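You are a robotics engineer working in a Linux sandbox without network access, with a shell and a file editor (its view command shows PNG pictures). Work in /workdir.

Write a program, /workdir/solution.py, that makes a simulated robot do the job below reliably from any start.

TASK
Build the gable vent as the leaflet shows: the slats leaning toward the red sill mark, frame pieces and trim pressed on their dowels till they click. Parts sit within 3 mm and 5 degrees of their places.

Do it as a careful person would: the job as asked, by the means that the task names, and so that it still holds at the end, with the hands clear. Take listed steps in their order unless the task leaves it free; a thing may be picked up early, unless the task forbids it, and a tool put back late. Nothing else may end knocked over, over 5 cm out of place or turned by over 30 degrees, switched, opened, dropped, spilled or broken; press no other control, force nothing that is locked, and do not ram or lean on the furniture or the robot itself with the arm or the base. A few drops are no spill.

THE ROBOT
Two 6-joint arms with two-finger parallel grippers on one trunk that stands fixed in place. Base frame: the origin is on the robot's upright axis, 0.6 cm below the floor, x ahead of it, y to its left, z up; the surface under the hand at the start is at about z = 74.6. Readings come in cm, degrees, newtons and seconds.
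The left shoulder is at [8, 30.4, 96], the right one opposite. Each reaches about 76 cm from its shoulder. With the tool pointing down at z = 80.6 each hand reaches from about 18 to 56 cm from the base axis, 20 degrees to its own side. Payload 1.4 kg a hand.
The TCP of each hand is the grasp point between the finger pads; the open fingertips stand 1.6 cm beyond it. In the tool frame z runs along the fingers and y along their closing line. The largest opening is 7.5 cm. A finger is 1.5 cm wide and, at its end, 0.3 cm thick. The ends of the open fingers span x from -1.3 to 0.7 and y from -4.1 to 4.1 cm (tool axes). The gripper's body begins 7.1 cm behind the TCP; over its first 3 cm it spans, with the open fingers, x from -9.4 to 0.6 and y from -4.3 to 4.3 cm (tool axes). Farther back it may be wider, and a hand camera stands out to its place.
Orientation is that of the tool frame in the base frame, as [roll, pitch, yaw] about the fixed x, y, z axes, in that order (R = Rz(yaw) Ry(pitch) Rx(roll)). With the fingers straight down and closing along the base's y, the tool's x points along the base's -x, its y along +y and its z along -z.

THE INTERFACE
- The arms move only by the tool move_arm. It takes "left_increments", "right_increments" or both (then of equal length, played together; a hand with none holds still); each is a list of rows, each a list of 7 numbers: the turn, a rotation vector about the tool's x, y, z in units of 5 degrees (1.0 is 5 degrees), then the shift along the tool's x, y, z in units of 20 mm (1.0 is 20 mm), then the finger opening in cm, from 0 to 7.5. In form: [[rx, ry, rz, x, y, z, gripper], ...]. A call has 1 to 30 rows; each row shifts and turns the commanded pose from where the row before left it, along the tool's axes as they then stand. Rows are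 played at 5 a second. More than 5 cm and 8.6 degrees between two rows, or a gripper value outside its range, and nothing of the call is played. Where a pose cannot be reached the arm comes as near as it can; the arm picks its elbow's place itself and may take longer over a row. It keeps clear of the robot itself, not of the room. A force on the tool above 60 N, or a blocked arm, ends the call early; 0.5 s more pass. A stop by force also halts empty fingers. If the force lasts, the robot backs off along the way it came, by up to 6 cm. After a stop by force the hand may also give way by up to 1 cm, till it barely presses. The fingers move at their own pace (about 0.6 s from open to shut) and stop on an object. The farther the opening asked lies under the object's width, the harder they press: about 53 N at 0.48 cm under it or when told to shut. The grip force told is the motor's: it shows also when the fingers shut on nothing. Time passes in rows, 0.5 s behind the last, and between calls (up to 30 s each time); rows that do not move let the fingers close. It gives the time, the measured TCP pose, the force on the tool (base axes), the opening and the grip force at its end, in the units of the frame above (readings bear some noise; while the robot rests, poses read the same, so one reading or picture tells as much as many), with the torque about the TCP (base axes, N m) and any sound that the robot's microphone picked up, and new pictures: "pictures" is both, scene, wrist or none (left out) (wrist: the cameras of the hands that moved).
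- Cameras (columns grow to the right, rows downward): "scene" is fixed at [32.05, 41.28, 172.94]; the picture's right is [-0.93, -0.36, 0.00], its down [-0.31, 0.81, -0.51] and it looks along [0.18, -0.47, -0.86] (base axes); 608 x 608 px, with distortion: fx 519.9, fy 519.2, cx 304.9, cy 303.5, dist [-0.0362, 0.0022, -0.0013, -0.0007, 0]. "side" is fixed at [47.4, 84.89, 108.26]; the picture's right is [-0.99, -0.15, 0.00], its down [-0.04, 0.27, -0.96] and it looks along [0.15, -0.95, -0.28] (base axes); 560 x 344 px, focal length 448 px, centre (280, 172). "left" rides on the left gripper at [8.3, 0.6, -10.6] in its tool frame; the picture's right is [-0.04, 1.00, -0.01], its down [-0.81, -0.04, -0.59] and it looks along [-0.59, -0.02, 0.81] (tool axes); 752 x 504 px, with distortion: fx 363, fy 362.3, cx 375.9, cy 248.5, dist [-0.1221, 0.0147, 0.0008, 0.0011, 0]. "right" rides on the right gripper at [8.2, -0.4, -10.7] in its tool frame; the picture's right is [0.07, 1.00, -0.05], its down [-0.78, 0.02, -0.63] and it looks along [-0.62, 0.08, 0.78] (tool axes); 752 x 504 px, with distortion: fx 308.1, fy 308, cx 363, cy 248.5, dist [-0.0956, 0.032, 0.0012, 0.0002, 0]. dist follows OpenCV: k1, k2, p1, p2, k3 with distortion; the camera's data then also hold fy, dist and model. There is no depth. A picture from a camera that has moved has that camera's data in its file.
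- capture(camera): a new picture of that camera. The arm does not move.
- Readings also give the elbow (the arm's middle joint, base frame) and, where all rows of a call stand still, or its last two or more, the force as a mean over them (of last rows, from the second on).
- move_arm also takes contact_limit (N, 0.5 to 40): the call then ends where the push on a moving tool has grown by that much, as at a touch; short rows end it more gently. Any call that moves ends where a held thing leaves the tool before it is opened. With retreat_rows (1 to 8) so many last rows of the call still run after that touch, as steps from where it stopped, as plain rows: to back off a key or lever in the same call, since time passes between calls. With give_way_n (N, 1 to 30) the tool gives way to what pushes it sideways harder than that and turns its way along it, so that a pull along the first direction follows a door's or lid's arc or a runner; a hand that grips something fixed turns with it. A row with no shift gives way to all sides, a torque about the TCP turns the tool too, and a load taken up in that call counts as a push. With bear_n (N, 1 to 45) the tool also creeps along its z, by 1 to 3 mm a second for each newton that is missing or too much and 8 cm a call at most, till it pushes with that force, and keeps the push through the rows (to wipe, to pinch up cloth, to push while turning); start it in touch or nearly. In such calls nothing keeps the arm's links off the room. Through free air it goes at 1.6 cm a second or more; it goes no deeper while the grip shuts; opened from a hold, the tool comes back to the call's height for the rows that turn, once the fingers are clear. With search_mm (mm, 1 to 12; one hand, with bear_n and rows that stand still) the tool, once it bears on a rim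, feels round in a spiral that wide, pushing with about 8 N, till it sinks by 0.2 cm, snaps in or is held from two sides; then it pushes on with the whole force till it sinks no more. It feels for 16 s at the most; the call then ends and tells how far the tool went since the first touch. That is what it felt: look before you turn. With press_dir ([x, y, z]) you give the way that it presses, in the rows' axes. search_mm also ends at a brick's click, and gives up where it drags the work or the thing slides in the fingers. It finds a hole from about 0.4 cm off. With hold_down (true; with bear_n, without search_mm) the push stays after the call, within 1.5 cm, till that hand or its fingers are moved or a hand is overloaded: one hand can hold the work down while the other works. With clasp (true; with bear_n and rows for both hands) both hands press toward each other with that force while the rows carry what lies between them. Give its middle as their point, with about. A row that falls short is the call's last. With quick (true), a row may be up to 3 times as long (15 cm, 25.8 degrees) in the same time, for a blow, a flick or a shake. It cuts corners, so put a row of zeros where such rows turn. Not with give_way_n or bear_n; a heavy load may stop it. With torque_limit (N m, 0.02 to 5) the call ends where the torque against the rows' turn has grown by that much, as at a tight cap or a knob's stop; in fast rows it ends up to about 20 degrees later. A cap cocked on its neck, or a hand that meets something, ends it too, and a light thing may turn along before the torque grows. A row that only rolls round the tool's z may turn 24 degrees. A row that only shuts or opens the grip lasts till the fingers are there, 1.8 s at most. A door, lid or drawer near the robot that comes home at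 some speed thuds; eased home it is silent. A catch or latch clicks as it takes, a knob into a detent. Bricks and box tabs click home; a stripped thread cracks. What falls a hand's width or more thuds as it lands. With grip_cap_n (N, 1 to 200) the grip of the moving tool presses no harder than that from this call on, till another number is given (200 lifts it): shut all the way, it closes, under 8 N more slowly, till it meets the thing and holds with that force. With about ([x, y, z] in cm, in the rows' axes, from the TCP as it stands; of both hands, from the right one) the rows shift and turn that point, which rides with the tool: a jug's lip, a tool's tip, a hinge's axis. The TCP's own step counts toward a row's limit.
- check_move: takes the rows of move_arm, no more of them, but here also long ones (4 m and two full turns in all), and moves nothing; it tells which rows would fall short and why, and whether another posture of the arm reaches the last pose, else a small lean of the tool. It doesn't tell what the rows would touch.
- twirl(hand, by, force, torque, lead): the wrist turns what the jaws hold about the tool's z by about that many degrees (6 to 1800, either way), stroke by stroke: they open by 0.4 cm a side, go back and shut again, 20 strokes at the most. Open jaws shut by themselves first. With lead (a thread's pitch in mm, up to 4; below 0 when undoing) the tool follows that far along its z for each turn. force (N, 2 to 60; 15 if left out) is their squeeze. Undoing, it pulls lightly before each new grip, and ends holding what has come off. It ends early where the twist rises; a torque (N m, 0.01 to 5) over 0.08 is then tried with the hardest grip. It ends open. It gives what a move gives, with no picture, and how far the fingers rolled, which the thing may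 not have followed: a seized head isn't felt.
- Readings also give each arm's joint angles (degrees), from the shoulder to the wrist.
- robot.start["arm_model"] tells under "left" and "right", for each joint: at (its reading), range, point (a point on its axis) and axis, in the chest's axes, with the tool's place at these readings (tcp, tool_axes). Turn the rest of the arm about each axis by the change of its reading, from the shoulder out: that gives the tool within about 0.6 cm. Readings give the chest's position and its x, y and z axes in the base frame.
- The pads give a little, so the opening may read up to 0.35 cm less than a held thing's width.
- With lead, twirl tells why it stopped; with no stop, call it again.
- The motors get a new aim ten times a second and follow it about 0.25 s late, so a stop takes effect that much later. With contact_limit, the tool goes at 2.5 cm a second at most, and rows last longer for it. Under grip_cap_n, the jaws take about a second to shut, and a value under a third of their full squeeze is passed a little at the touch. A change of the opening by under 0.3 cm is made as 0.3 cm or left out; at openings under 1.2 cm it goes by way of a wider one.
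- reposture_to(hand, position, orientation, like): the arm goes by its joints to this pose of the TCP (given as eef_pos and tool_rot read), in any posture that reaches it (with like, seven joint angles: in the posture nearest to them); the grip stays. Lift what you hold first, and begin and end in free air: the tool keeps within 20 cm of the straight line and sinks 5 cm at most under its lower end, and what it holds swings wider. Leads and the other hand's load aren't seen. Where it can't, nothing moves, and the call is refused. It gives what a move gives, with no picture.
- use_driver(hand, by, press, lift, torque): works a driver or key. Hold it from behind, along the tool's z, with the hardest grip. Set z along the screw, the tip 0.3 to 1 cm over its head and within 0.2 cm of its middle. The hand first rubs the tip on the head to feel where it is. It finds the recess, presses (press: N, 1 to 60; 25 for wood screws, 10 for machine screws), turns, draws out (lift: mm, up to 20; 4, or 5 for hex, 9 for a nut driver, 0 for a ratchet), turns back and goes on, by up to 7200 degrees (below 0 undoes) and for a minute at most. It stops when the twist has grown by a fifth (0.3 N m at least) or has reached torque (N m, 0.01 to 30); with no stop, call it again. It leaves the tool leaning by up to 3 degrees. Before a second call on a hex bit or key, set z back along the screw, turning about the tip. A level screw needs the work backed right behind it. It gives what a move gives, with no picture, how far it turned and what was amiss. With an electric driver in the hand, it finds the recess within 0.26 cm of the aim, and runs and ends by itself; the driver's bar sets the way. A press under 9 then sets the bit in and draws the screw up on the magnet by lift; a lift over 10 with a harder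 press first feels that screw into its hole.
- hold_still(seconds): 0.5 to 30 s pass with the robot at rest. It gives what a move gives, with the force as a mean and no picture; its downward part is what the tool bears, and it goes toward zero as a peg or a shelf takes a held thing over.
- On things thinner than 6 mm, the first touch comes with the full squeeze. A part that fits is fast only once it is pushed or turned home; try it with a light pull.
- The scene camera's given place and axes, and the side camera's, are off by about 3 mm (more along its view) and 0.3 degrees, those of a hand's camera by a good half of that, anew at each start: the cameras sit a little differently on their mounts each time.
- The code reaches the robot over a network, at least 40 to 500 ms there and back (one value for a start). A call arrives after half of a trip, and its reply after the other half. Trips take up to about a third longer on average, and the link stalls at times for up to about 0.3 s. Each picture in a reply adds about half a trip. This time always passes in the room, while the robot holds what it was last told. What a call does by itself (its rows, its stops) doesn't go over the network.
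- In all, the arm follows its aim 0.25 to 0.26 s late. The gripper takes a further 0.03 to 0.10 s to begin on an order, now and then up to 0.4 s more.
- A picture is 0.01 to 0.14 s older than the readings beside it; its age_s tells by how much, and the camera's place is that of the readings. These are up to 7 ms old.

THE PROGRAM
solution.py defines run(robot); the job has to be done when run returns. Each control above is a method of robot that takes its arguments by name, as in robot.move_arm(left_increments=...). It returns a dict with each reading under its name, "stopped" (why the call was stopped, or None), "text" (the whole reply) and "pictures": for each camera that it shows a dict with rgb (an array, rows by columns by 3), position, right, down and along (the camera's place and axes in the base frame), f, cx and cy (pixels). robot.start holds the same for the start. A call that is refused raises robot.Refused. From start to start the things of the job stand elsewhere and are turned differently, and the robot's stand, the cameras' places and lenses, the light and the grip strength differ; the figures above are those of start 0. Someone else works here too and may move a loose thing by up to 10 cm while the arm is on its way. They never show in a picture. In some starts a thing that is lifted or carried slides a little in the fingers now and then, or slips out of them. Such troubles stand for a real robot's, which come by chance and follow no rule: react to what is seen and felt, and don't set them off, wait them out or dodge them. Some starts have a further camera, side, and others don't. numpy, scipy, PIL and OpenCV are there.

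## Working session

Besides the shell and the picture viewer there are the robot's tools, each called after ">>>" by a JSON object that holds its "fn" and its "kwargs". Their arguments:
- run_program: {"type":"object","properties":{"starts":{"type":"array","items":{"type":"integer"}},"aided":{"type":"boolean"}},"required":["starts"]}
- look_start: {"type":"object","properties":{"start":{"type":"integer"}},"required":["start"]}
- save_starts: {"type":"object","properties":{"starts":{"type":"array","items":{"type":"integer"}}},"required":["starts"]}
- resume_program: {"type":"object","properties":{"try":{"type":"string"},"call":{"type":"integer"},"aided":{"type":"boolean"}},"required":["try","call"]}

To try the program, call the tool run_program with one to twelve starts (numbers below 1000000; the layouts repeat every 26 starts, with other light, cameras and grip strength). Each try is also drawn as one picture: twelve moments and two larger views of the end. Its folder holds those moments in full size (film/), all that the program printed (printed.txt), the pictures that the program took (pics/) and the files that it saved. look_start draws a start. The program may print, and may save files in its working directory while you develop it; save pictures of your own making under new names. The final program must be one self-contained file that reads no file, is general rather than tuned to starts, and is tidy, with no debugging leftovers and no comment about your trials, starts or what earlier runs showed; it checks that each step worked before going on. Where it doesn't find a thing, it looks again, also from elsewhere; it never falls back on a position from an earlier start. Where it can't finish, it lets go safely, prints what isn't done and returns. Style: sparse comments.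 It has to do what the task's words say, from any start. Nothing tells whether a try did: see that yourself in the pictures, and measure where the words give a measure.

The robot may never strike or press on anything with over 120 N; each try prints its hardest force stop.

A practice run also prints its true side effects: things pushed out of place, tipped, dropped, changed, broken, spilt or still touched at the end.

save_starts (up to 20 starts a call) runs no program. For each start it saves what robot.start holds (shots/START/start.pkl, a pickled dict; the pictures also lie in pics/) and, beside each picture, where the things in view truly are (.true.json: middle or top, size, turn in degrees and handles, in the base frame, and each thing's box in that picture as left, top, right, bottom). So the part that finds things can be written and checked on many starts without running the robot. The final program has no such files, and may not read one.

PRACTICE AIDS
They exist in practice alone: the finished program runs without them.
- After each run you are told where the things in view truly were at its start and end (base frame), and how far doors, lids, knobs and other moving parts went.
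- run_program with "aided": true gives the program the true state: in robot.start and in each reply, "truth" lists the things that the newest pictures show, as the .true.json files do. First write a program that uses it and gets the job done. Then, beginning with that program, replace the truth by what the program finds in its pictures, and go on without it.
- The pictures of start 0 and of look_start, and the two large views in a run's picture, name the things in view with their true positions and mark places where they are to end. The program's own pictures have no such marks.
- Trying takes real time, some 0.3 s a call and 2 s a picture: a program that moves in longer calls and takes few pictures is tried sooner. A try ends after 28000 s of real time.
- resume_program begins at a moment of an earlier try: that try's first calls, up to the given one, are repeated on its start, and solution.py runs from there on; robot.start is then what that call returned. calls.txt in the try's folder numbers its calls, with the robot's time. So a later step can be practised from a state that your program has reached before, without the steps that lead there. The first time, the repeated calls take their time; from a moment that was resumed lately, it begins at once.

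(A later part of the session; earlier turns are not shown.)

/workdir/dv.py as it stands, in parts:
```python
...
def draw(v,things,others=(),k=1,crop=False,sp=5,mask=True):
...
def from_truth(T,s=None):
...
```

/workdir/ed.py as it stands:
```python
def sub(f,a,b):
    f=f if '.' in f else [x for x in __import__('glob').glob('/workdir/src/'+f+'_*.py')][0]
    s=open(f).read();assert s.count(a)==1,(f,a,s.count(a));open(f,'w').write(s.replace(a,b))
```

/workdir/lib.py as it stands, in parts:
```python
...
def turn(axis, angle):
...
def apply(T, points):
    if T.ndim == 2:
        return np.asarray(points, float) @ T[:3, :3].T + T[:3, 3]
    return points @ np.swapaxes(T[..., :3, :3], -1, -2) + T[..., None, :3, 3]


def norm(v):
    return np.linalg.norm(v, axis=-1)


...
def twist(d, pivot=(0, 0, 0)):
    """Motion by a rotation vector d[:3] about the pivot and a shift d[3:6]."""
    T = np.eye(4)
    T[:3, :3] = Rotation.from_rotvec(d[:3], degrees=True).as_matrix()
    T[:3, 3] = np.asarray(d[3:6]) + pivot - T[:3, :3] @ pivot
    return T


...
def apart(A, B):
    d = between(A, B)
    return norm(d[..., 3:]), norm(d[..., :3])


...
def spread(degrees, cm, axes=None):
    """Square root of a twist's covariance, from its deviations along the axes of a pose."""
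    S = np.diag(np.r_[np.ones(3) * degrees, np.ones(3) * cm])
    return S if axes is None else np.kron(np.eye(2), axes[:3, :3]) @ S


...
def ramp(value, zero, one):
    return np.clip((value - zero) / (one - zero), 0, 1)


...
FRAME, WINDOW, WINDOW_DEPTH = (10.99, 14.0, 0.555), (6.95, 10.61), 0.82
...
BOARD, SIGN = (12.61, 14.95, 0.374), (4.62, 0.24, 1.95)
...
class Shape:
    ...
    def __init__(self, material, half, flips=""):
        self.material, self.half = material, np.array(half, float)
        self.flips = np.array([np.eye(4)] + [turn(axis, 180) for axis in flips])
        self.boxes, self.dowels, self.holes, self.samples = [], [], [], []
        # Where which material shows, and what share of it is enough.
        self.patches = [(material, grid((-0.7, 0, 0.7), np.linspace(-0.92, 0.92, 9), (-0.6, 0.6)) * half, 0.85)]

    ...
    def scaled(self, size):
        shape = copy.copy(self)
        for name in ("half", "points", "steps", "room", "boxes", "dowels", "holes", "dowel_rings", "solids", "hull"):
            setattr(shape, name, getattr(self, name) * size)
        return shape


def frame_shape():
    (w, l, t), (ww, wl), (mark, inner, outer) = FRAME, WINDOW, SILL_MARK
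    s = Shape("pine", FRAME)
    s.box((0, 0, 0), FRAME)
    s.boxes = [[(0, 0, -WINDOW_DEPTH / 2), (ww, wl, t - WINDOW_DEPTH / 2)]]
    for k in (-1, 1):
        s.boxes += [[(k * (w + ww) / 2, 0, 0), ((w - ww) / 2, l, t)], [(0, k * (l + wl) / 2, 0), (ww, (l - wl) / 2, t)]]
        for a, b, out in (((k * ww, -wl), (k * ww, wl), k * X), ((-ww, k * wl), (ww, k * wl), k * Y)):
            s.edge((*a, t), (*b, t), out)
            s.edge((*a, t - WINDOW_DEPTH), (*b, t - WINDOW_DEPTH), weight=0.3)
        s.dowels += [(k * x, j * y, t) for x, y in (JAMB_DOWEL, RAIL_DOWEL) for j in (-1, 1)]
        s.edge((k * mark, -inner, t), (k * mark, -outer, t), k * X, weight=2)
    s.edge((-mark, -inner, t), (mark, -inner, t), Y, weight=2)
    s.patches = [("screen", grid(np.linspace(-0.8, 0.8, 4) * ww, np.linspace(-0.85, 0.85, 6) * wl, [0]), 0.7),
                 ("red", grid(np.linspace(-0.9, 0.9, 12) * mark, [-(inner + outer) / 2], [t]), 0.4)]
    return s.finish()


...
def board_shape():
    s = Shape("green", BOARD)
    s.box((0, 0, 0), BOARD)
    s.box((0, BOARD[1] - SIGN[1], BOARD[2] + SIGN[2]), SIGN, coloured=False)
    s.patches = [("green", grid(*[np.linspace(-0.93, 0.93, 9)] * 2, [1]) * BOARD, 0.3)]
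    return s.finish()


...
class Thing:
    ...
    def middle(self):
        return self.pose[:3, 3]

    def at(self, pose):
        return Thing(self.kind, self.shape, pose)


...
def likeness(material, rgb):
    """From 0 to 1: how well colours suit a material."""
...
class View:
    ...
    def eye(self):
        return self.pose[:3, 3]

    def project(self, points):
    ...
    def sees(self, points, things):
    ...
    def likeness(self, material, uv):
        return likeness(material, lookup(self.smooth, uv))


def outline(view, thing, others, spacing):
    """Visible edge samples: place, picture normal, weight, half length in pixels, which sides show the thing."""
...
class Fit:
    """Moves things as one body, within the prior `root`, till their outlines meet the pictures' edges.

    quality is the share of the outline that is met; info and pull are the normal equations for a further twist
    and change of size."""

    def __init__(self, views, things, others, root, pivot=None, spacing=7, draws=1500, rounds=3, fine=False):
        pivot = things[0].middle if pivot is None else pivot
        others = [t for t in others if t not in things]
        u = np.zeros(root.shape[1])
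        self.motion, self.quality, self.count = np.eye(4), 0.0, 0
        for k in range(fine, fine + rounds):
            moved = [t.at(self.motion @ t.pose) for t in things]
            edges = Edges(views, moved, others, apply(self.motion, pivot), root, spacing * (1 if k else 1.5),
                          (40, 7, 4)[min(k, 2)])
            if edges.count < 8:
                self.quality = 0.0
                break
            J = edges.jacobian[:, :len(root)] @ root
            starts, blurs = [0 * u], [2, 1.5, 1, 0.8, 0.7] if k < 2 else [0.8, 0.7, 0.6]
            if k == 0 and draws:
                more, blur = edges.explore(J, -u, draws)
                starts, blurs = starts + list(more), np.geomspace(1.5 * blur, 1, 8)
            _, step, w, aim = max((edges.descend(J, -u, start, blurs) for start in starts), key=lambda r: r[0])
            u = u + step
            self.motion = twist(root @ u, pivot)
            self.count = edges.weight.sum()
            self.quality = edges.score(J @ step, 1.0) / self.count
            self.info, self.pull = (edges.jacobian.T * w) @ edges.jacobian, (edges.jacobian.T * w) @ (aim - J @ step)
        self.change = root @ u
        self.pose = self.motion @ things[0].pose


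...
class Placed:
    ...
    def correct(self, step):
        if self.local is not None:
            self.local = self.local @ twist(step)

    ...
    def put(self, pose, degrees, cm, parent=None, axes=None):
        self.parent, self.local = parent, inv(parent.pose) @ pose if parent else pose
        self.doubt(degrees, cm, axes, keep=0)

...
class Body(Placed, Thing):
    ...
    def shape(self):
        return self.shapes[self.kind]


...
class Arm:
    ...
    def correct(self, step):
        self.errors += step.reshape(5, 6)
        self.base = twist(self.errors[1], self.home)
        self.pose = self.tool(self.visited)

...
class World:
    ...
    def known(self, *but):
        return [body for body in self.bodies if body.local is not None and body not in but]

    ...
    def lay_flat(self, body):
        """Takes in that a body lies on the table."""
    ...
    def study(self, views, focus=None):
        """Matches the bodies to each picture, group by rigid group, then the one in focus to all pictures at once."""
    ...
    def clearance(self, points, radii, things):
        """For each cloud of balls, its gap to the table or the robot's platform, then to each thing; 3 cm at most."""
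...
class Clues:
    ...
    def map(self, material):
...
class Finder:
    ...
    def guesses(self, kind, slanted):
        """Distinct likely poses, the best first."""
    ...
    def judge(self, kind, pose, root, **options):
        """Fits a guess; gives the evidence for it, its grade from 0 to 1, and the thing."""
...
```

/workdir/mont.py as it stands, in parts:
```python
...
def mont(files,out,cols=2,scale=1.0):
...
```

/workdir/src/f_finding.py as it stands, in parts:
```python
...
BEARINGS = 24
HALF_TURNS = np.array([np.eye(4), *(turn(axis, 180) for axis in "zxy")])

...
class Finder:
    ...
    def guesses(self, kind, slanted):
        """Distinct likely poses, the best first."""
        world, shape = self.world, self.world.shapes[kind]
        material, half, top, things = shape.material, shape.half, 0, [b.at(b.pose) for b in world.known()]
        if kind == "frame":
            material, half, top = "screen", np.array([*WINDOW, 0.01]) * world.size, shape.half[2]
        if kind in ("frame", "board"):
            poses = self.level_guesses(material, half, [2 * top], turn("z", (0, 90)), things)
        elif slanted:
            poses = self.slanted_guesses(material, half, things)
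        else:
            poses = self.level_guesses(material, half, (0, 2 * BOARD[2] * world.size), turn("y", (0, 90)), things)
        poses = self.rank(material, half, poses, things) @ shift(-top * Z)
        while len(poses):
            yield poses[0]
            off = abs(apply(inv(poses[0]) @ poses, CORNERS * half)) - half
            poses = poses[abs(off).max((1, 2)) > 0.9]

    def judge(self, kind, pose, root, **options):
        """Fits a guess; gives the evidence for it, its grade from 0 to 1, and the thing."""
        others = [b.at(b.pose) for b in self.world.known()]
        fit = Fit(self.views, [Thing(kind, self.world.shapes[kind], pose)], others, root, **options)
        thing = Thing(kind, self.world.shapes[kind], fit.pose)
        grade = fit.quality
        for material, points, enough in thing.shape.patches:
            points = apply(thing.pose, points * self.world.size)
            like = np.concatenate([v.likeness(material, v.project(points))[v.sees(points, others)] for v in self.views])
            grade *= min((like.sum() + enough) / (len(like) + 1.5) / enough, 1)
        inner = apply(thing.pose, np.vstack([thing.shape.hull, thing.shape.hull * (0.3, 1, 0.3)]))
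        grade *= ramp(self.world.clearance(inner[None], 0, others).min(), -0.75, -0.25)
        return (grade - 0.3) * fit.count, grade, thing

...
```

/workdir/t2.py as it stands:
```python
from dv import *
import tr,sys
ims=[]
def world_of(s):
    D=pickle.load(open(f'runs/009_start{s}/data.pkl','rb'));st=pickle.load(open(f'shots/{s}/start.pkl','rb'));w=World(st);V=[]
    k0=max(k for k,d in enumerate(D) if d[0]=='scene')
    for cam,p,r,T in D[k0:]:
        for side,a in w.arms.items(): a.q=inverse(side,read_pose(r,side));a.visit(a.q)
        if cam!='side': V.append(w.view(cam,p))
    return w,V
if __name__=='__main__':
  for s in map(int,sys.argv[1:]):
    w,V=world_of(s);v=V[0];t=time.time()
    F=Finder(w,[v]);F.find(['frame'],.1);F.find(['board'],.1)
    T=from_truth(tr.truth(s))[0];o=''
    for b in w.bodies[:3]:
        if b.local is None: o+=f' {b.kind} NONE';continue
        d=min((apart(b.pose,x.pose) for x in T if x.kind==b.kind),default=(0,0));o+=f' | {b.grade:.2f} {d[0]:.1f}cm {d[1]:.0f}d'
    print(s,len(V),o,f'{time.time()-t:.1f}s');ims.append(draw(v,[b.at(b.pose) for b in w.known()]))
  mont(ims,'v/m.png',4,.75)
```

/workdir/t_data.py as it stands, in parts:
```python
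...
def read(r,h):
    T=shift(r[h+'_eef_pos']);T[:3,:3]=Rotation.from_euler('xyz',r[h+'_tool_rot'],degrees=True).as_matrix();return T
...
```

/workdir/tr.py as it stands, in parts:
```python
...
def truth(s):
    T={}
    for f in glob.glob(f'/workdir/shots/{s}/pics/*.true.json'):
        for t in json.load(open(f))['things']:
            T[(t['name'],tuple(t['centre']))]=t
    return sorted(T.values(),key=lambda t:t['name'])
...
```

```bash
cd /workdir && cat dev.py t_a.py dv.py tr.py t_data.py; cat lg ed.py build.py
```

```text
import pickle,time,os
np.set_printoptions(precision=2,suppress=True,linewidth=200)
REC=open('rec.pkl','wb');LOG=open('log.txt','w');DEPTH_=[0];CALLS=[0];T0=time.time()
def log(*a): print(f'{CALLS[0]:3d}'+' '*DEPTH_[0],*a,file=LOG,flush=True)
def brief(a):
    if isinstance(a,Arm): return a.side[0].upper()
    if isinstance(a,Body): return f'{a.kind}@{np.round(a.middle).astype(int) if a.local is not None else None}'
    if isinstance(a,Seat): return '>'+a.name
    if isinstance(a,Grasp): return f'G({a.arm.side[0]} c{a.cost:.1f} {a.x.round(1)})'
    if isinstance(a,(float,np.floating)): return f'{a:.2f}'
    if isinstance(a,(bool,np.bool_,str)): return str(a)
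    if isinstance(a,tuple): return ' '.join(map(brief,a))
    return ''
def trace(cls,*names):
    for n in names:
        if not hasattr(cls,n): continue
        def w(self,*a,_f=getattr(cls,n),_n=n,**k):
            if cls is Job: log(_n,brief(a))
            DEPTH_[0]+=1;t=time.process_time()
            try: r=_f(self,*a,**k)
            except Mishap as e:
                if not hasattr(e,'told'): log('MISHAP',e);e.told=1
                raise
            finally: DEPTH_[0]-=1
            if cls is not Job: log(_n,brief(a),'->',brief(r),f'{time.process_time()-t:.1f}s')
            return r
        setattr(cls,n,w)
_gi=Grasp.__init__
def gi(self,arm,handle,x,cost): _gi(self,arm,handle,x,cost);self.x=x
Grasp.__init__=gi
def overlay(v,things):
    im=v.rgb[...,::-1].copy();cv2.drawContours(im,cv2.findContours(v.blocked,1,1)[0],-1,(120,0,0),1)
    for t in things:
        col={'left jamb':(255,0,0),'right jamb':(0,0,255),'rail':(255,0,255),'slat':(0,255,0),'frame':(255,255,0),'board':(0,255,255)}.get(t.kind,(255,100,0))
        for p in v.project(outline(v,t,[o for o in things if o is not t],6)[0]): cv2.circle(im,tuple(np.rint(p*16).astype(int).tolist()),9,col,-1,cv2.LINE_AA,4)
    return im
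_st=World.study;os.makedirs('ov',exist_ok=True)
def st(self,views,focus=None):
    l0=focus and focus.local;_st(self,views,focus)
    for v in views:
        n=v.arm.side[0] if v.arm else 's'
        log('see',n,' '.join(f'{b.kind[:2].upper() if b is focus else b.kind[:2]}{q*100:.0f}/{c:.0f}' for b,(q,c) in v.met.items() if c>100 or q<.45 and c>30 or b is focus or b.kind=='frame'),between(np.eye(4),inv(l0)@focus.local) if focus and v is views[-1] else '')
        cv2.imwrite(f'ov/{CALLS[0]:03d}{n}.jpg',overlay(v,[b.at(b.pose) for b in self.known()]))
World.study=st
class Spy:
    def __init__(s,robot): s.r=robot;s.start=robot.start;s.Refused=robot.Refused;s.truth=robot.start.get('truth');s.keys=set(robot.start)|{'left_mean force','right_mean force'}
    def __getattr__(s,n):
        if n[0]=='_': raise AttributeError(n)
        def f(**k):
            r=getattr(s.r,n)(**k);CALLS[0]+=1
            pickle.dump((CALLS[0],n,k,{a:b for a,b in r.items() if a!='pictures'}),REC);REC.flush()
            if n=='capture': s.truth=r.get('truth')
            for key in r:
                if key not in s.keys and key!='taken' and 'allow a turn' not in key or key=='stopped' and r[key]: log('!!',key,':',str(r[key])[:200])
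            return r
        return f
trace(Planner,'first_grasp','frame_move')
trace(Job,*[n for n in vars(Job) if n[0]!='_' and n not in('met','withdraw','lift','confirm','slide')])
def true_of(job,kind,near):
    N={'screened back frame':'frame','cedar slat':'slat','frame rail':'rail'}
    T=[t for t in job.robot.truth or [] if N.get(t['name'],t['name'])==kind]
    t=min(T,key=lambda t:norm(np.array(t['centre'])-near),default=None)
    return t and (t['centre'],t['yaw'],t['tilt'])
def checkpoint(job,name):
    r,job.robot=job.robot,None;pickle.dump(job,open(f'ck_{CALLS[0]}.pkl','wb'));job.robot=r;log('CHECKPOINT',name)
def stub_survey(job):
    import sys;sys.path.insert(0,'/workdir');import dv
    w=job.world;job.park();import tr
    for t in dv.from_truth(tr.truth(int(os.getcwd().split('start')[-1])))[0]:
        b=[b for b in w.bodies if b.kind==t.kind and b.local is None][0];b.put(t.pose,(.5+t.tilt,.5+t.tilt,.5),.06)
    for b in [w.frame]+w.boards: w.lay_flat(b)
    c=np.vstack([apply(b.pose,CORNERS*b.shape.half) for b in w.boards]);w.edge=np.array([1,0,c[:,0].min()-1])
    job.look('scene')
    for a in job.arms.values():
        seen=0
        for k in range(2):
            seen=job.watch(a,*from_all_sides(grid(range(30,72,8),np.arange(-6,50,8)*SIDE[a.side]-4,[77])),seen);job.look(a.side)
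        job.park(a)
class _P(pickle.Pickler):
    def persistent_id(s,o):
        if isinstance(o,type) and globals().get(o.__name__) is o and o.__module__==Job.__module__: return o.__name__
class _U(pickle.Unpickler):
    def persistent_load(s,n): return globals()[n]
def checkpoint(job,name,*extra):
    r,job.robot=job.robot,None;_P(open(f'ck_{CALLS[0]}.pkl','wb')).dump((job,*extra));job.robot=r;log('CHECKPOINT',name)
def restore(robot,f):
    job,*extra=_U(open(f,'rb')).load();job.robot=Spy(robot);return (job,*extra)
_se=Rig.settle
def se(self,*a,**k):
    c=CALLS[0];e=_se(self,*a,**k);log(f'settle {e:.2f}/{a[2]} in {CALLS[0]-c}');return e
Rig.settle=se
def stub_recover(job):
    import sys;sys.path.insert(0,'/workdir');import dv
    w=job.world
    for a in job.arms.values():
        if a.held: a.held.put(a.held.pose,1,1);a.held=None
        job.grip(a,a.width+1);job.lift(a)
    job.park();job.robot.capture(camera='scene');T=dv.from_truth(job.robot.truth)[0]
    B=[b for b in w.bodies if b.kind!='board']
    pairs=sorted(((norm(t.middle-b.middle),i,j) for i,t in enumerate(T) for j,b in enumerate(B) if t.kind==b.kind));ui=set();uj=set()
    for d,i,j in pairs:
        if i in ui or j in uj: continue
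        ui.add(i);uj.add(j)
        if d>.3 and B[j].parent is None:
            log('moved',B[j].kind,d);B[j].put(T[i].pose,(.5+T[i].tilt,.5+T[i].tilt,.5),.1)
            if B[j] is w.frame: w.lay_flat(w.frame)
def again(job,f):
    for k in range(3):
        try: return f()
        except Mishap: stub_recover(job)
    raise Mishap('gave up')
_he=Fitting.heights
def he(self):
    import sys;log('offs' if sys._getframe(1).f_code.co_name=='mount' else 'felt',*self.offsets());return _he(self)
Fitting.heights=he
def guarded(f):
    def g(robot):
        try: f(robot)
        except Exception:
            import traceback;log('CRASH',traceback.format_exc()[-700:])
    return g
@guarded
def run(robot):
    job=Job(Spy(robot));stub_survey(job);w=job.world
    again(job,job.bring_frame);log('frame',w.frame.middle,true_of(job,'frame',0))
    for seats in job.steps:
        for seat in seats:
            checkpoint(job,seat.name)
            part=min((p for p in w.parts if p.kind==seat.kind and p.parent is None),key=lambda p:p.middle[0])
            job.mount(again(job,lambda:job.fetch(part,seat)),seat)
            if part.kind!='slat':
                c,h=part.shape.boxes[0];ok=job.press(part,(part.shape.holes[0,0],0,c[2]+h[2]),range(12,53,8));log('clicked',ok)
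                if ok: part.put(min(w.seat_pose(seat)@part.shape.flips,key=lambda T:apart(T,part.pose)[1]),.15,.03,w.frame)
            job.park();job.look('scene');log('truth',true_of(job,part.kind,part.middle),true_of(job,'frame',part.middle))
import os;os.environ['OPENBLAS_NUM_THREADS']='1'
import json,pickle,glob,time
from lib import *
from scipy.optimize import least_squares
from mont import mont
np.set_printoptions(precision=2,suppress=True,linewidth=170)
def pic(f):
    c=json.load(open(f+'.json'));c['rgb']=cv2.imread(f+'.png')[...,::-1].copy();return c
def load(f): return View(pic(f))
def draw(v,things,others=(),k=1,crop=False,sp=5,mask=True):
    im=v.rgb[...,::-1].copy()
    if mask: im[v.blocked>0]=im[v.blocked>0]//2+np.uint8([70,0,0])
    im=cv2.resize(im,None,fx=k,fy=k,interpolation=cv2.INTER_CUBIC);al=[]
    for i,t in enumerate(things):
        uv=(v.project(outline(v,t,[o for o in (*things,*others) if o is not t],sp/k)[0])+.5)*k-.5;al+=list(uv)
        col={'left jamb':(255,0,0),'right jamb':(0,0,255),'rail':(255,0,255),'slat':(0,255,0),'frame':(255,255,0),'board':(0,255,255),'sign':(0,255,255)}.get(t.kind,(255,100,0))
        for p in uv: cv2.circle(im,tuple(np.rint(p*16).astype(int)),12,col,-1,cv2.LINE_AA,4)
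    if crop and al:
        a=np.maximum(np.min(al,0)-20,0).astype(int);b=(np.max(al,0)+20).astype(int);im=im[a[1]:b[1],a[0]:b[0]]
    return im
NAMES={'screened back frame':'frame','cedar slat':'slat','frame rail':'rail','slat board':'board','jamb board':'board'}
def from_truth(T,s=None):
    if s is None: s=[t for t in T if t['name'][:3]=='scr'][0]['size'][1]/28
    S={k:v.scaled(s) for k,v in SHAPES.items()};out=[]
    for t in T:
        k=NAMES.get(t['name'],t['name'])
        if k not in S: continue
        P=shift(t['centre'])@turn('z',t['yaw']+(90 if k in('rail','slat','short trim') else 0))
        if t['tilt']<45:
            if k in('frame','rail','left jamb','right jamb'): P=P@shift((0,0,-.51*s))
            if k=='board': P=P@shift((0,0,-1.95*s))@turn('z',180*(P[0,1]<0))
        th=Thing(k,S[k],P);th.tilt=t['tilt'];out.append(th)
    return out,s
def rec(d):
    f=open(d+'/rec.pkl','rb');out=[]
    while 1:
        try: out.append(pickle.load(f))
        except Exception: return out
import json,glob,pickle,numpy as np
def truth(s):
    T={}
    for f in glob.glob(f'/workdir/shots/{s}/pics/*.true.json'):
        for t in json.load(open(f))['things']:
            T[(t['name'],tuple(t['centre']))]=t
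    return sorted(T.values(),key=lambda t:t['name'])
if __name__=='__main__':
  for s in range(32):
    T=truth(s); st=pickle.load(open(f'shots/{s}/start.pkl','rb'))
    o=f"{s} n={len(T)} cam={np.round(st['pictures']['scene']['position']).astype(int)} {'S' if 'side' in st['pictures'] else ''}"
    for t in T:
        if t['name'].startswith('scre'): o+=f" FR {t['centre']} y{t['yaw']:.0f} {t['size']}"
    for t in T:
        if 'jamb' in t['name'] and 'board' not in t['name'] or 'rail' in t['name']: o+=f" |{t['name'][0]} {t['centre'][0]:.0f},{t['centre'][1]:.0f} y{t['yaw']:.0f}"+(f" T{t['tilt']}" if t['tilt'] else '')
    print(o)
import pickle
def read(r,h):
    T=shift(r[h+'_eef_pos']);T[:3,:3]=Rotation.from_euler('xyz',r[h+'_tool_rot'],degrees=True).as_matrix();return T
def plan_views(h,view,mount,points,n,seed=0):
    rng=np.random.default_rng(seed)
    N=6000
    T=shift(rng.uniform((25,-15,90),(60,55,112),(N,3))*[1,SIDE[h],1])@turn('z',rng.uniform(-150,150,N))@turn('y',rng.uniform(-45,25,N))@turn('x',rng.uniform(-40,40,N))@DOWN
    q=inverse(h,T);C=T@mount;ok=(slack(q)>5)&(C[:,0,3]>22);q,C=q[ok],C[ok]
    P=apply(inv(C),points);view.pose=np.eye(4);uv=view.project(P)
    vis=view.free(uv)&(uv[...,1]<view.project(np.array([0,0,1.6]))[1]+np.maximum(0,abs(uv[...,0]-376)-130)*.7)
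    d=C[:,None,:3,3]-points;fac=unit(np.array([[-1,0,1.5],[0,1,1.5],[0,-1,1.5],[1,0,1.5]]))
    g=(vis/norm(d))[...,None]*np.maximum(unit(d)@fac.T,0)**2
    ch=[]
    for it in range(3*n):
        if len(ch)==n: ch.pop(0)
        have=g[ch].max(0) if ch else 0*g[0]
        ch.append(np.sqrt(np.maximum(g,have)).sum((1,2)).argmax())
    return q[sorted(ch,key=lambda k:q[k,5])]
def run(robot):
    r=robot.start;aim={h:read(r,h) for h in SIDE};log=[]
    def go(h,q):
        nonlocal r
        q0=inverse(h,aim[h])
        for n in range(1,200):
            P=forward(h,np.linspace(q0,q,n+1));a,b=apart(P[:-1],P[1:])
            if a.max()<4.5 and b.max()<8: break
        S=inv(P[:-1])@P[1:];rows=np.c_[Rotation.from_matrix(S[:,:3,:3]).as_rotvec(degrees=True)/5,S[:,:3,3]/2,np.full(n,7.5)].tolist()+[[0]*6+[7.5]]
        for i in range(0,len(rows),30):
            r=robot.move_arm(**{h+'_increments':rows[i:i+30]})
            for k in r:
                if 'reach' in k or k=='stopped' and r[k]: print(k,r[k])
        aim[h]=P[-1]
    def cap(c):
        p=robot.capture(camera=c);log.append((c,p['pictures'][c],{k:v for k,v in r.items() if k not in('pictures','truth')},p['truth']))
    for c in r['pictures']: log.append((c,r['pictures'][c],{k:v for k,v in r.items() if k not in('pictures','truth')},r['truth']))
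    park={h:np.array([SIDE[h]*20,-35,20,-45,0,0]) for h in SIDE}
    for h in SIDE: go(h,park[h])
    cap('scene')
    for h in SIDE:
        v=View(robot.start['pictures'][h]);mount=inv(read(robot.start,h))@v.pose
        for q in plan_views(h,v,mount,grid(range(26,72,5),np.arange(-6,54,5)*SIDE[h]-4,[77]),5):
            go(h,q);cap(h)
        go(h,park[h])
    if abs(robot.start['left_eef_pos'][0]-31.14)<.01:
        go('left',inverse('left',shift((38,12,99))@turn('z',-90)@turn('y',-55)@DOWN))
        for az,p in [(0,(38,-6,81)),(90,(38,-8,81)),(-70,(40,-3,81))]:
            go('right',inverse('right',shift(p)@turn('z',az)@shift((0,0,4))@DOWN));cap('left')
    pickle.dump(log,open('data.pkl','wb'))
#!/bin/bash
# lg [start] : log of the newest run (of that start) without sightings
d=$(ls -d /workdir/runs/*start${1:-*} | tail -1); echo $d; grep -v ' see ' $d/log.txt | cut -c1-180
def sub(f,a,b):
    f=f if '.' in f else [x for x in __import__('glob').glob('/workdir/src/'+f+'_*.py')][0]
    s=open(f).read();assert s.count(a)==1,(f,a,s.count(a));open(f,'w').write(s.replace(a,b))
import glob,sys
src=''.join(open(f).read() for f in sorted(glob.glob('/workdir/src/*.py')))
open('/workdir/lib.py','w').write(src)
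if len(sys.argv)>1:
    open('/workdir/solution.py','w').write(src.rstrip()+'\n' if sys.argv[1]=='final' else src+''.join(open(f).read() for f in sys.argv[1:]))
```

```bash
cd /workdir && python3 build.py && cat > t3.py <<'E'
from t2 import *
for s in (0,3,6,11,1):
    w,V=world_of(s);v=V[0]
    T,sz=from_truth(tr.truth(s));fr=[t for t in T if t.kind=='frame'][0]
    F=Finder(w,[v])
    print(s,'size',round(sz,3),'table',round(fr.middle[2]-.555*sz,2),'eye',v.eye,'segs',len(F.clues[0].ends), 'grain',v.grain)
    for kind in ('frame','board'):
        for k,p in enumerate(itertools.islice(F.guesses(kind,False),4)):
            root=spread((0.05, 0.05, 1.5), (0.4, 0.4, 0.02))
            e,g,t=F.judge(kind,p,root,draws=600,spacing=9)
            fit=Fit([v],[Thing(kind,w.shapes[kind],p)],[],root,draws=600,spacing=9)
            d=min((apart(t.pose,x.pose) for x in T if x.kind==kind))
            pat=[(m,round(float(v.likeness(m,v.project(apply(t.pose,pts*w.size))).mean()),2)) for m,pts,_ in t.shape.patches]
            print('  ',kind,f'{g:.2f} q{fit.quality:.2f} d{d[0]:.1f} {d[1]:.0f}',pat)
E
python3 t3.py
```

```text
0 size 1.0 table 74.53 eye [ 32.05  41.28 172.94] segs 368 grain 1.0635016
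   frame 0.60 q0.60 d0.8 0 [('screen', 1.0), ('red', 0.56)]
   frame 0.04 q0.59 d0.9 179 [('screen', 1.0), ('red', 0.0)]
   frame 0.61 q0.61 d0.9 1 [('screen', 1.0), ('red', 0.58)]
   frame 0.02 q0.25 d4.4 91 [('screen', 0.86), ('red', 0.0)]
   board 0.45 q0.45 d0.8 1 [('green', 0.83)]
   board 0.44 q0.44 d0.9 1 [('green', 0.82)]
   board 0.43 q0.43 d1.1 180 [('green', 0.81)]
   board 0.33 q0.33 d2.2 179 [('green', 0.41)]
3 size 0.989 table 74.05 eye [ 33.33 -78.02 167.3 ] segs 331 grain 0.44740415
   frame 0.04 q0.51 d0.4 180 [('screen', 1.0), ('red', 0.0)]
   frame 0.03 q0.46 d0.8 180 [('screen', 1.0), ('red', 0.0)]
   frame 0.04 q0.49 d0.4 0 [('screen', 1.0), ('red', 0.0)]
   frame 0.00 q0.14 d52.7 77 [('screen', 0.98), ('red', 0.0)]
   board 0.51 q0.51 d0.7 180 [('green', 0.8)]
   board 0.38 q0.38 d0.4 0 [('green', 0.82)]
   board 0.27 q0.27 d0.9 179 [('green', 0.49)]
   board 0.51 q0.51 d0.7 180 [('green', 0.8)]
6 size 1.068 table 74.76 eye [  7.22 -45.8  174.9 ] segs 320 grain 0.8401783
   frame 0.03 q0.42 d1.0 0 [('screen', 1.0), ('red', 0.0)]
   frame 0.39 q0.39 d1.6 0 [('screen', 1.0), ('red', 0.73)]
   frame 0.03 q0.38 d1.9 180 [('screen', 1.0), ('red', 0.0)]
   frame 0.02 q0.29 d2.6 0 [('screen', 0.94), ('red', 0.0)]
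   board 0.33 q0.33 d1.1 180 [('green', 0.32)]
   board 0.38 q0.38 d1.2 180 [('green', 0.32)]
   board 0.38 q0.38 d1.2 180 [('green', 0.32)]
   board 0.36 q0.36 d1.1 180 [('green', 0.33)]
11 size 0.996 table 74.44 eye [  8.83 -87.97 191.49] segs 330 grain 0.6805758
   frame 0.58 q0.58 d1.2 1 [('screen', 1.0), ('red', 0.74)]
   frame 0.04 q0.54 d1.2 180 [('screen', 1.0), ('red', 0.0)]
   frame 0.00 q0.19 d63.8 21 [('screen', 1.0), ('red', 0.0)]
   frame 0.58 q0.58 d1.8 1 [('screen', 1.0), ('red', 0.92)]
   board 0.34 q0.34 d0.7 180 [('green', 0.68)]
   board 0.33 q0.33 d0.7 0 [('green', 0.68)]
   board 0.19 q0.19 d2.8 91 [('green', 0.44)]
   board 0.20 q0.20 d6.5 179 [('green', 0.53)]
1 size 1.025 table 73.91 eye [ 32.92 -76.75 159.66] segs 382 grain 0.748479
   frame 0.05 q0.72 d1.0 180 [('screen', 1.0), ('red', 0.0)]
   frame 0.75 q0.75 d1.0 0 [('screen', 1.0), ('red', 0.68)]
   frame 0.05 q0.72 d1.0 180 [('screen', 1.0), ('red', 0.0)]
   frame 0.75 q0.75 d1.0 0 [('screen', 1.0), ('red', 0.68)]
   board 0.34 q0.34 d0.7 180 [('green', 0.73)]
   board 0.47 q0.47 d0.6 0 [('green', 0.71)]
   board 0.25 q0.34 d2.5 180 [('green', 0.19)]
   board 0.47 q0.47 d0.6 0 [('green', 0.71)]
```

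```bash
cd /workdir && python3 t2.py 0 1 2 3 4 5 6 7 8 9 10 11
```

```text
0 14  frame NONE board NONE board NONE 0.3s
1 11  | 0.62 0.8cm 0d | 0.49 0.4cm 0d | 0.33 1.0cm 1d 0.3s
2 11  | 0.27 1.3cm 0d | 0.43 1.6cm 0d | 0.27 1.0cm 179d 0.3s
3 11  frame NONE board NONE board NONE 0.2s
4 11  | 0.72 0.9cm 0d | 0.20 0.6cm 0d | 0.38 0.9cm 1d 0.3s
5 11  | 0.80 0.7cm 0d | 0.44 0.5cm 0d board NONE 0.3s
6 11  frame NONE | 0.33 1.1cm 0d | 0.50 1.6cm 0d 0.3s
7 11  | 0.63 1.1cm 0d | 0.28 1.4cm 180d board NONE 0.3s
8 11  | 0.39 0.7cm 0d | 0.45 2.1cm 0d | 0.34 0.8cm 180d 0.3s
9 11  | 0.70 1.0cm 0d | 0.60 0.8cm 0d | 0.45 1.4cm 1d 0.4s
10 11  | 0.73 1.9cm 0d | 0.49 2.3cm 0d | 0.44 1.7cm 0d 0.4s
11 11  frame NONE board NONE board NONE 0.2s
```

View /workdir/v/m.png

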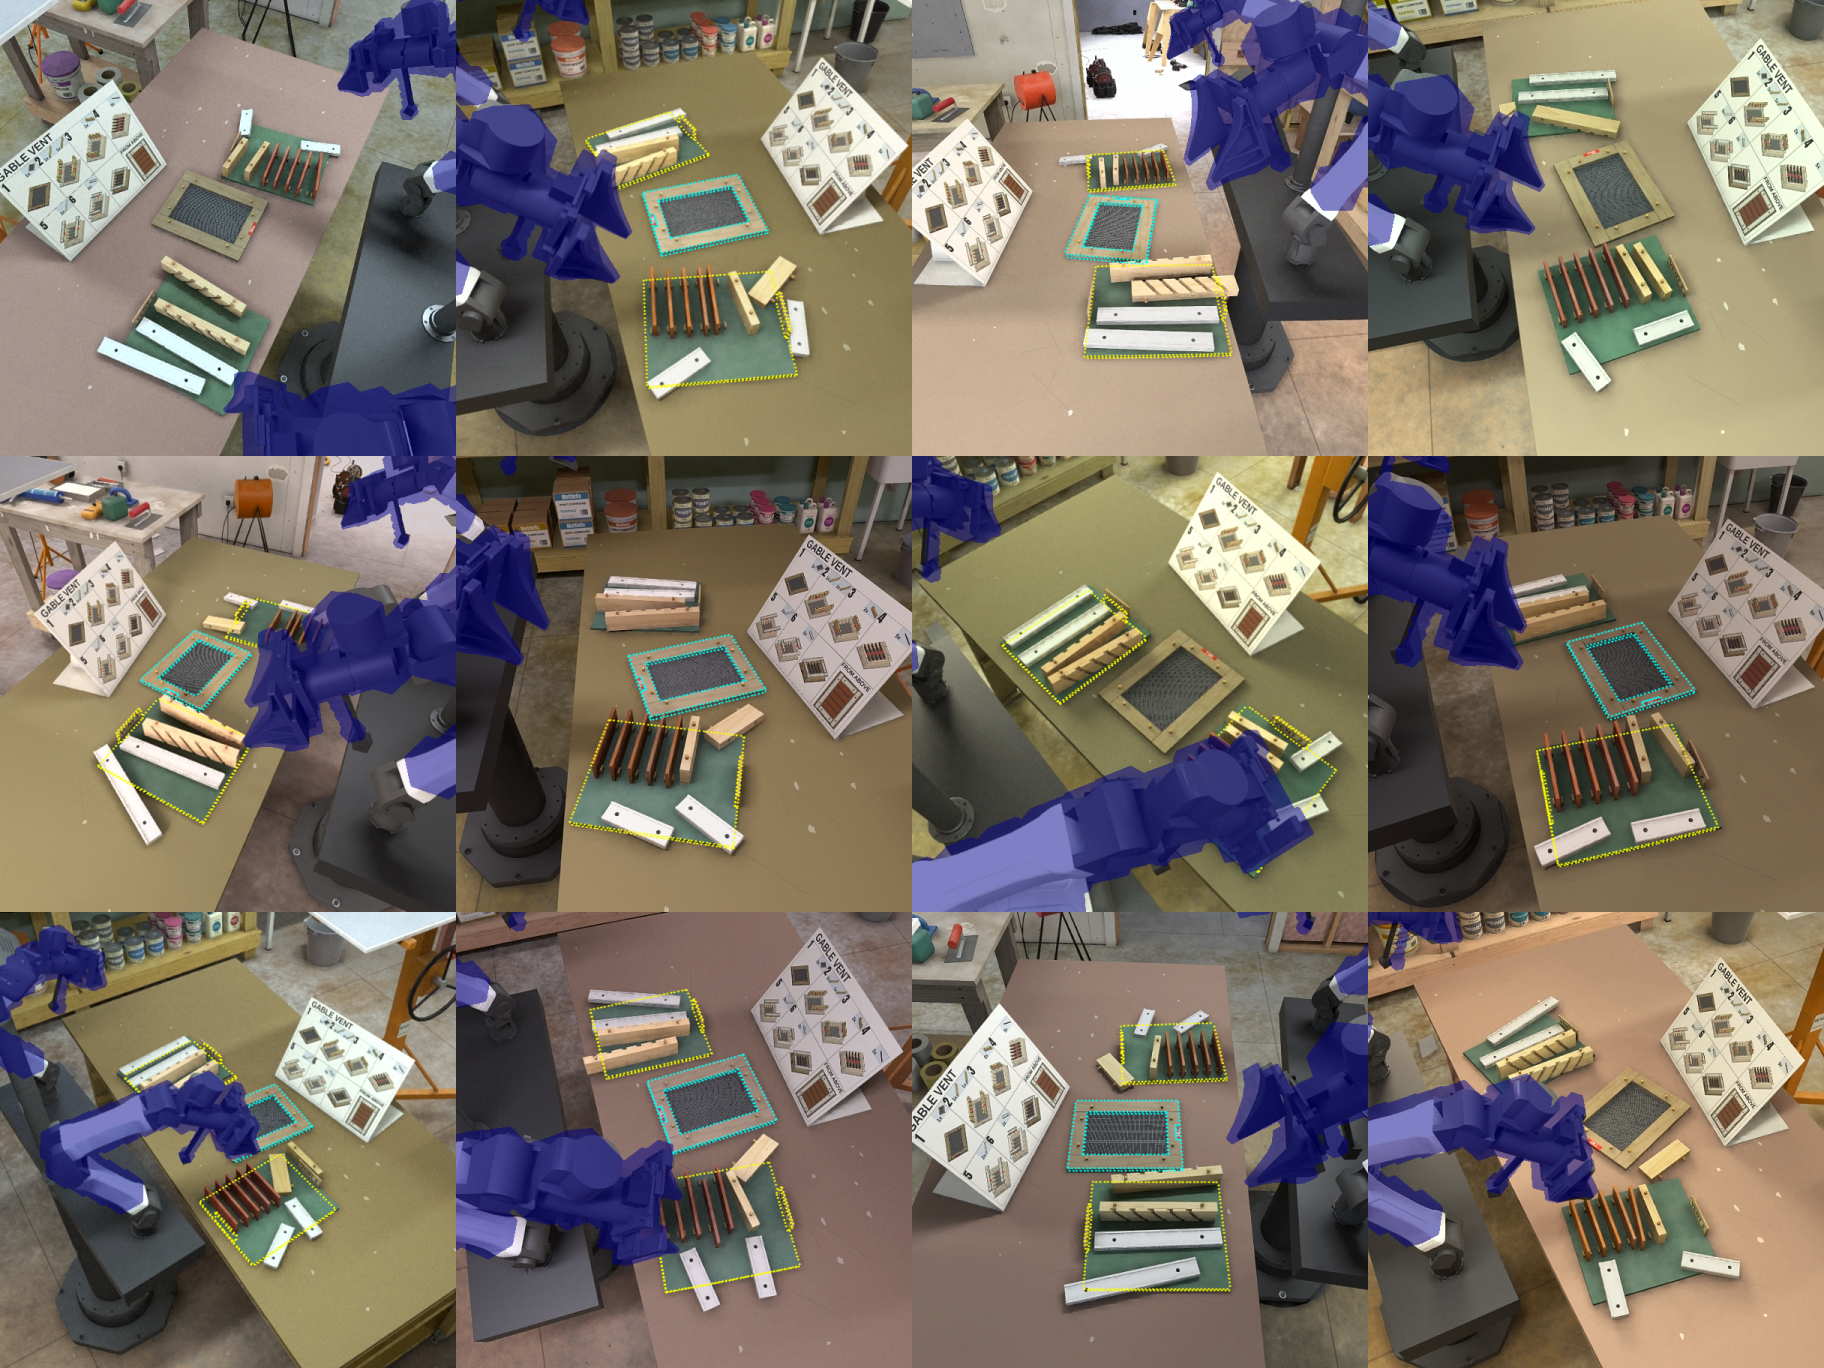

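```bash
cd /workdir && python3 - <<'E'
from ed import sub
sub('c','''        self.motion, self.quality, self.count = np.eye(4), 0.0, 0
        for k in range(fine, fine + rounds):
            moved = [t.at(self.motion @ t.pose) for t in things]
''','''        self.motion, self.growth, self.quality, self.count = np.eye(4), 0.0, 0.0, 0
        for k in range(fine, fine + rounds):
            moved = [Thing(t.kind, t.shape.scaled(1 + self.growth), self.motion @ t.pose) for t in things]
''')
sub('c','''            self.motion = twist(root @ u, pivot)
''','''            self.motion, self.growth = twist(root @ u, pivot), sum(root[6:] @ u)
''')
sub('c','''        self.change = root @ u
''','')
sub('c','''    quality is the share of the outline that is met; info and pull are the normal equations for a further twist
    and change of size."""''','''    A seventh row of root lets their size change. quality is the share of the outline that is met; info and pull are
    the normal equations for a further twist and change of size."""''')
s=open('src/f_finding.py').read()
i=s.index('    def judge(')
s=s[:i]+'''    def judge(self, thing, looseness, **options):
        """Fits a guess; gives the evidence for it, its grade from 0 to 1, and the thing."""
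        others = [b.at(b.pose) for b in self.world.known()]
        fit = Fit(self.views, [thing], others, looseness * np.diag(GUESS_ERRORS.get(thing.kind, PART_ERRORS)), **options)
        thing, grade = Thing(thing.kind, thing.shape.scaled(1 + fit.growth), fit.pose), fit.quality
        for material, points, enough in thing.shape.patches:
            points = apply(thing.pose, points * thing.shape.half)
            like = np.concatenate([v.likeness(material, v.project(points))[v.sees(points, others)] for v in self.views])
            grade *= min((like.sum() + enough) / (len(like) + 1.5) / enough, 1)
        inner = apply(thing.pose, np.vstack([thing.shape.hull, thing.shape.hull * (0.3, 1, 0.3)]))
        grade *= ramp(self.world.clearance(inner[None], 0, others).min(), -0.75, -0.25)
        return (grade - 0.3) * fit.count, grade, thing

    def best_way_round(self, kinds, thing):
        options = []
        for kind in kinds:
            shape = thing.shape if kind == thing.kind else self.world.shapes[kind]
            for pose in thing.pose @ (HALF_TURNS[:2] if kind in GUESS_ERRORS else HALF_TURNS[::len(shape.flips)]):
                evidence, grade, turned = self.judge(Thing(kind, shape, pose), 0.4, draws=200, spacing=4)
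                options.append((evidence + 0.06 * abs(evidence) * pose[2, 2], grade, turned))
        return max(options, key=lambda o: o[0])[1:]

    def find(self, kinds, least, slanted=False):
        """Gives places to the missing bodies of these kinds, which share one outline."""
        world = self.world
        while missing := [b for b in world.bodies if b.kind in kinds and b.local is None]:
            poses = [p for odd in {False, slanted} for p in itertools.islice(self.guesses(kinds[0], odd), 4 + len(missing))]
            options = [self.judge(missing[0].at(pose), 1, draws=600, spacing=9) for pose in poses]
            options = sorted(options, key=lambda o: -o[1] * np.sqrt(max(o[0], 1)))[:2]
            options = [self.best_way_round({b.kind for b in missing}, thing) for _, _, thing in options]
            grade, thing = max(options, key=lambda o: o[0], default=(0, None))
            if grade < least:
                return
            body = next(b for b in missing if b.kind == thing.kind)
            world.correct((world.size * (thing.shape.half[1] / body.shape.half[1] - 1), 0))
            body.put(thing.pose, 1, 0.7 if len(self.views) == 1 else 0.15)
            body.grade = grade
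            if body.kind in GUESS_ERRORS:
                world.lay_flat(body)


'''
s=s.replace('''HALF_TURNS =''','''# How far a guess may be off in turn, place and size.
GUESS_ERRORS = {"frame": (0.05, 0.05, 1.5, 0.4, 0.4, 0.02, 0.025), "board": (0.05, 0.05, 1.5, 0.4, 0.4, 0.05)}
PART_ERRORS = (2, 2, 1.5, 0.3, 0.3, 0.25)
LOOKALIKES = (["left jamb", "right jamb"], ["long trim"], ["slat"], ["rail"], ["short trim"])
HALF_TURNS =''')
open('src/f_finding.py','w').write(s)
sub('b','''np.linspace(-0.92, 0.92, 9), (-0.6, 0.6)) * half, 0.85)]''','''np.linspace(-0.92, 0.92, 9), (-0.6, 0.6)), 0.85)]''')
sub('b','''        # Where which material shows, and what share of it is enough.''','''        # Which material shows where, in units of half, and what share of it is enough.''')
sub('b','''np.linspace(-0.85, 0.85, 6) * wl, [0]), 0.7),''','''np.linspace(-0.85, 0.85, 6) * wl, [0]) / FRAME, 0.7),''')
sub('b','''[-(inner + outer) / 2], [t]), 0.4)]''','''[-(inner + outer) / 2], [t]) / FRAME, 0.4)]''')
sub('b','''* 2, [1]) * BOARD, 0.3)]''','''* 2, [1]), 0.3)]''')
sub('f','''turn("z", (0, 90)), things)''','''turn("z", (0, 90)), things)''')
E
python3 build.py && python3 t2.py 0 1 2 3 4 5 6 7 8 9 10 11 2>&1 | tail -14
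```

```text
0 14  | 0.73 0.8cm 0d | 0.56 0.6cm 0d | 0.48 0.8cm 180d 0.4s
1 11  | 0.81 1.0cm 0d | 0.50 0.7cm 0d | 0.32 1.3cm 0d 0.3s
2 11  | 0.72 1.2cm 0d | 0.43 1.4cm 0d | 0.47 0.8cm 1d 0.3s
3 11  | 0.78 0.6cm 0d | 0.70 0.5cm 0d | 0.46 0.6cm 1d 0.3s
4 11  | 0.72 1.2cm 0d | 0.39 0.9cm 0d | 0.38 1.1cm 179d 0.3s
5 11  | 0.80 0.7cm 1d | 0.42 0.5cm 0d board NONE 0.3s
6 11  | 0.72 1.5cm 0d | 0.59 1.2cm 0d | 0.47 1.6cm 0d 0.3s
7 11  | 0.79 0.5cm 0d | 0.53 0.7cm 0d | 0.21 0.9cm 179d 0.3s
8 11  | 0.54 0.7cm 0d | 0.51 0.7cm 0d | 0.48 1.7cm 0d 0.3s
9 11  | 0.73 0.6cm 0d | 0.63 0.4cm 0d | 0.46 0.9cm 1d 0.3s
10 11  | 0.78 1.4cm 0d | 0.50 1.7cm 0d | 0.44 1.2cm 0d 0.3s
11 11  | 0.77 1.3cm 1d | 0.56 1.0cm 0d | 0.29 1.7cm 0d 0.3s
```

```bash
cd /workdir && cat > t3.py <<'E'
from t2 import *
def report(w,s):
    T,sz=from_truth(tr.truth(s));o='';ft=[x for x in T if x.kind=='frame'][0];off=w.frame.middle-ft.middle
    for b in w.bodies:
        if b.local is None: o+=f' [{b.kind} NONE]';continue
        x=min((x for x in T if x.kind==b.kind),key=lambda x:norm(x.middle-b.middle),default=b)
        d=norm(x.middle+off-b.middle);a=min(apart(b.pose@f,x.pose)[1] for f in b.shape.flips)
        o+=f' {b.kind[:2]}{b.grade*100:.0f}'+(f'({d:.1f},{a:.0f}/{getattr(x,"tilt",0):.0f})' if d>.6 or a>3 else '')
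    return f'{s} sz{w.size-sz:+.3f} off{off}'+o
if __name__=='__main__':
  for s in map(int,sys.argv[1:]):
    w,V=world_of(s);V=V[:11];t=time.time();tt=[]
    Finder(w,V[:1]).find(['frame'],.4)
    w.study(V);F=Finder(w,V);tt.append(time.time()-t)
    F.find(['board'],.25);w.study(V);tt.append(time.time()-t)
    for least,sl in((.55,False),(.45,True)):
        for kinds in LOOKALIKES: F.find(kinds,least,sl)
        w.study(V);tt.append(time.time()-t)
    print(report(w,s),np.array(tt),flush=True)
    mont([draw(v,[b.at(b.pose) for b in w.known()]) for v in V],f'v/s{s}.png',3,.8)
E
(python3 t3.py 0 1 2 > /tmp/a 2>&1 & python3 t3.py 3 4 5; wait; cat /tmp/a)
```

```text
3 sz-0.001 off[ 0.16 -0.23 -0.16] fr78 bo48 bo30 le82(0.6,123/90) ri81(0.5,90/90) ra86 ra83 sl79 sl79 sl78 sl76 sl75 lo86 lo80 sh84 sh81 [ 0.72  3.8  23.72 25.26]
4 sz-0.001 off[ 0.19 -0.34 -0.33] fr72 bo35 bo39 le72 ri74 ra79(0.4,90/90) ra78(0.5,89/90) sl78 sl79 sl78 sl70 sl73 lo65 lo72(0.1,172/5) sh89 sh77(0.1,5/5) [ 0.73  3.28 22.12 23.61]
5 sz-0.000 off[ 0.11  0.29 -0.39] fr80 bo33 bo29 le79 ri72 ra70(0.6,94/94) ra79 sl75 sl78 sl77 sl74 sl77 lo77 lo77 sh81 sh75 [ 0.83  3.34 25.24 38.81]
0 sz-0.000 off[ 0.39 -0.23 -0.09] fr73 bo44 bo31 le72 ri80 ra75 ra83 sl79 sl79 sl75 sl75 sl81 lo74 lo66 sh77 sh72(0.3,12/14) [ 0.78  3.71 24.09 25.63]
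1 sz-0.000 off[ 0.09 -0.19 -0.06] fr81 bo26 [board NONE] le73 ri73 ra76 ra74(0.5,89/90) sl74 sl75 sl77 sl74 sl79 lo83 lo79 sh64 sh74(0.0,10/9) [ 0.7   2.94 22.78 24.4 ]
2 sz-0.005 off[ 0.18  0.2  -0.16] fr72 bo39 bo28 le73(0.6,110/90) ri71 ra80 ra81 sl76 sl79 sl82 sl76 sl76 lo78 lo75 sh62 sh59(0.1,5/4) [ 0.78  2.99 26.7  28.46]
```

```bash
cd /workdir && (python3 t3.py 6 7 8 > /tmp/a 2>&1 & python3 t3.py 9 10 11; wait; cat /tmp/a)
```

```text
9 sz-0.006 off[ 0.12  0.31 -0.11] fr73 bo47 bo36 le78 ri78 ra73(0.5,95/95) ra80 sl79 sl79 sl81 sl77 sl78 lo83 lo82 sh76 sh82 [ 0.83  4.22 30.02 31.98]
10 sz-0.004 off[0.11 0.7  0.38] fr78 bo40 bo36 le84 ri78 ra77(0.5,96/96) ra83 sl76 sl78 sl80 sl73 sl77 lo51(0.1,3/0) lo51 sh81 sh63 [ 0.9   4.58 28.67 94.42]
11 sz-0.002 off[-0.19  0.14 -0.21] fr77 bo31 bo30 le77 ri80 ra76(0.5,90/90) ra83 sl80 sl79 sl76 sl75 sl74 lo71 lo54 sh81 sh74 [ 0.85  4.15 24.53 84.32]
6 sz-0.003 off[ 0.    0.79 -0.04] fr72 bo39 bo39 le71 ri73 ra73 ra82 sl74 sl72 sl78 sl68 sl69 [long trim NONE] [long trim NONE] [short trim NONE] [short trim NONE] [  0.82   3.76  21.91 100.11]
7 sz-0.001 off[-0.02 -0.08 -0.05] fr79 bo47 bo42 le80 ri82 ra83 ra83 sl77 sl80 sl83 sl75 sl73 lo81 lo79 sh65 [short trim NONE] [ 0.96  4.23 28.49 51.17]
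8 sz-0.000 off[ 0.15 -0.09  0.09] fr54 bo42 bo42 le80 ri78 ra81(0.5,90/90) ra72 sl74 sl76 sl75 sl75 sl75 lo64 lo60 sh76 sh61 [ 0.98  4.73 31.68 33.72]
```

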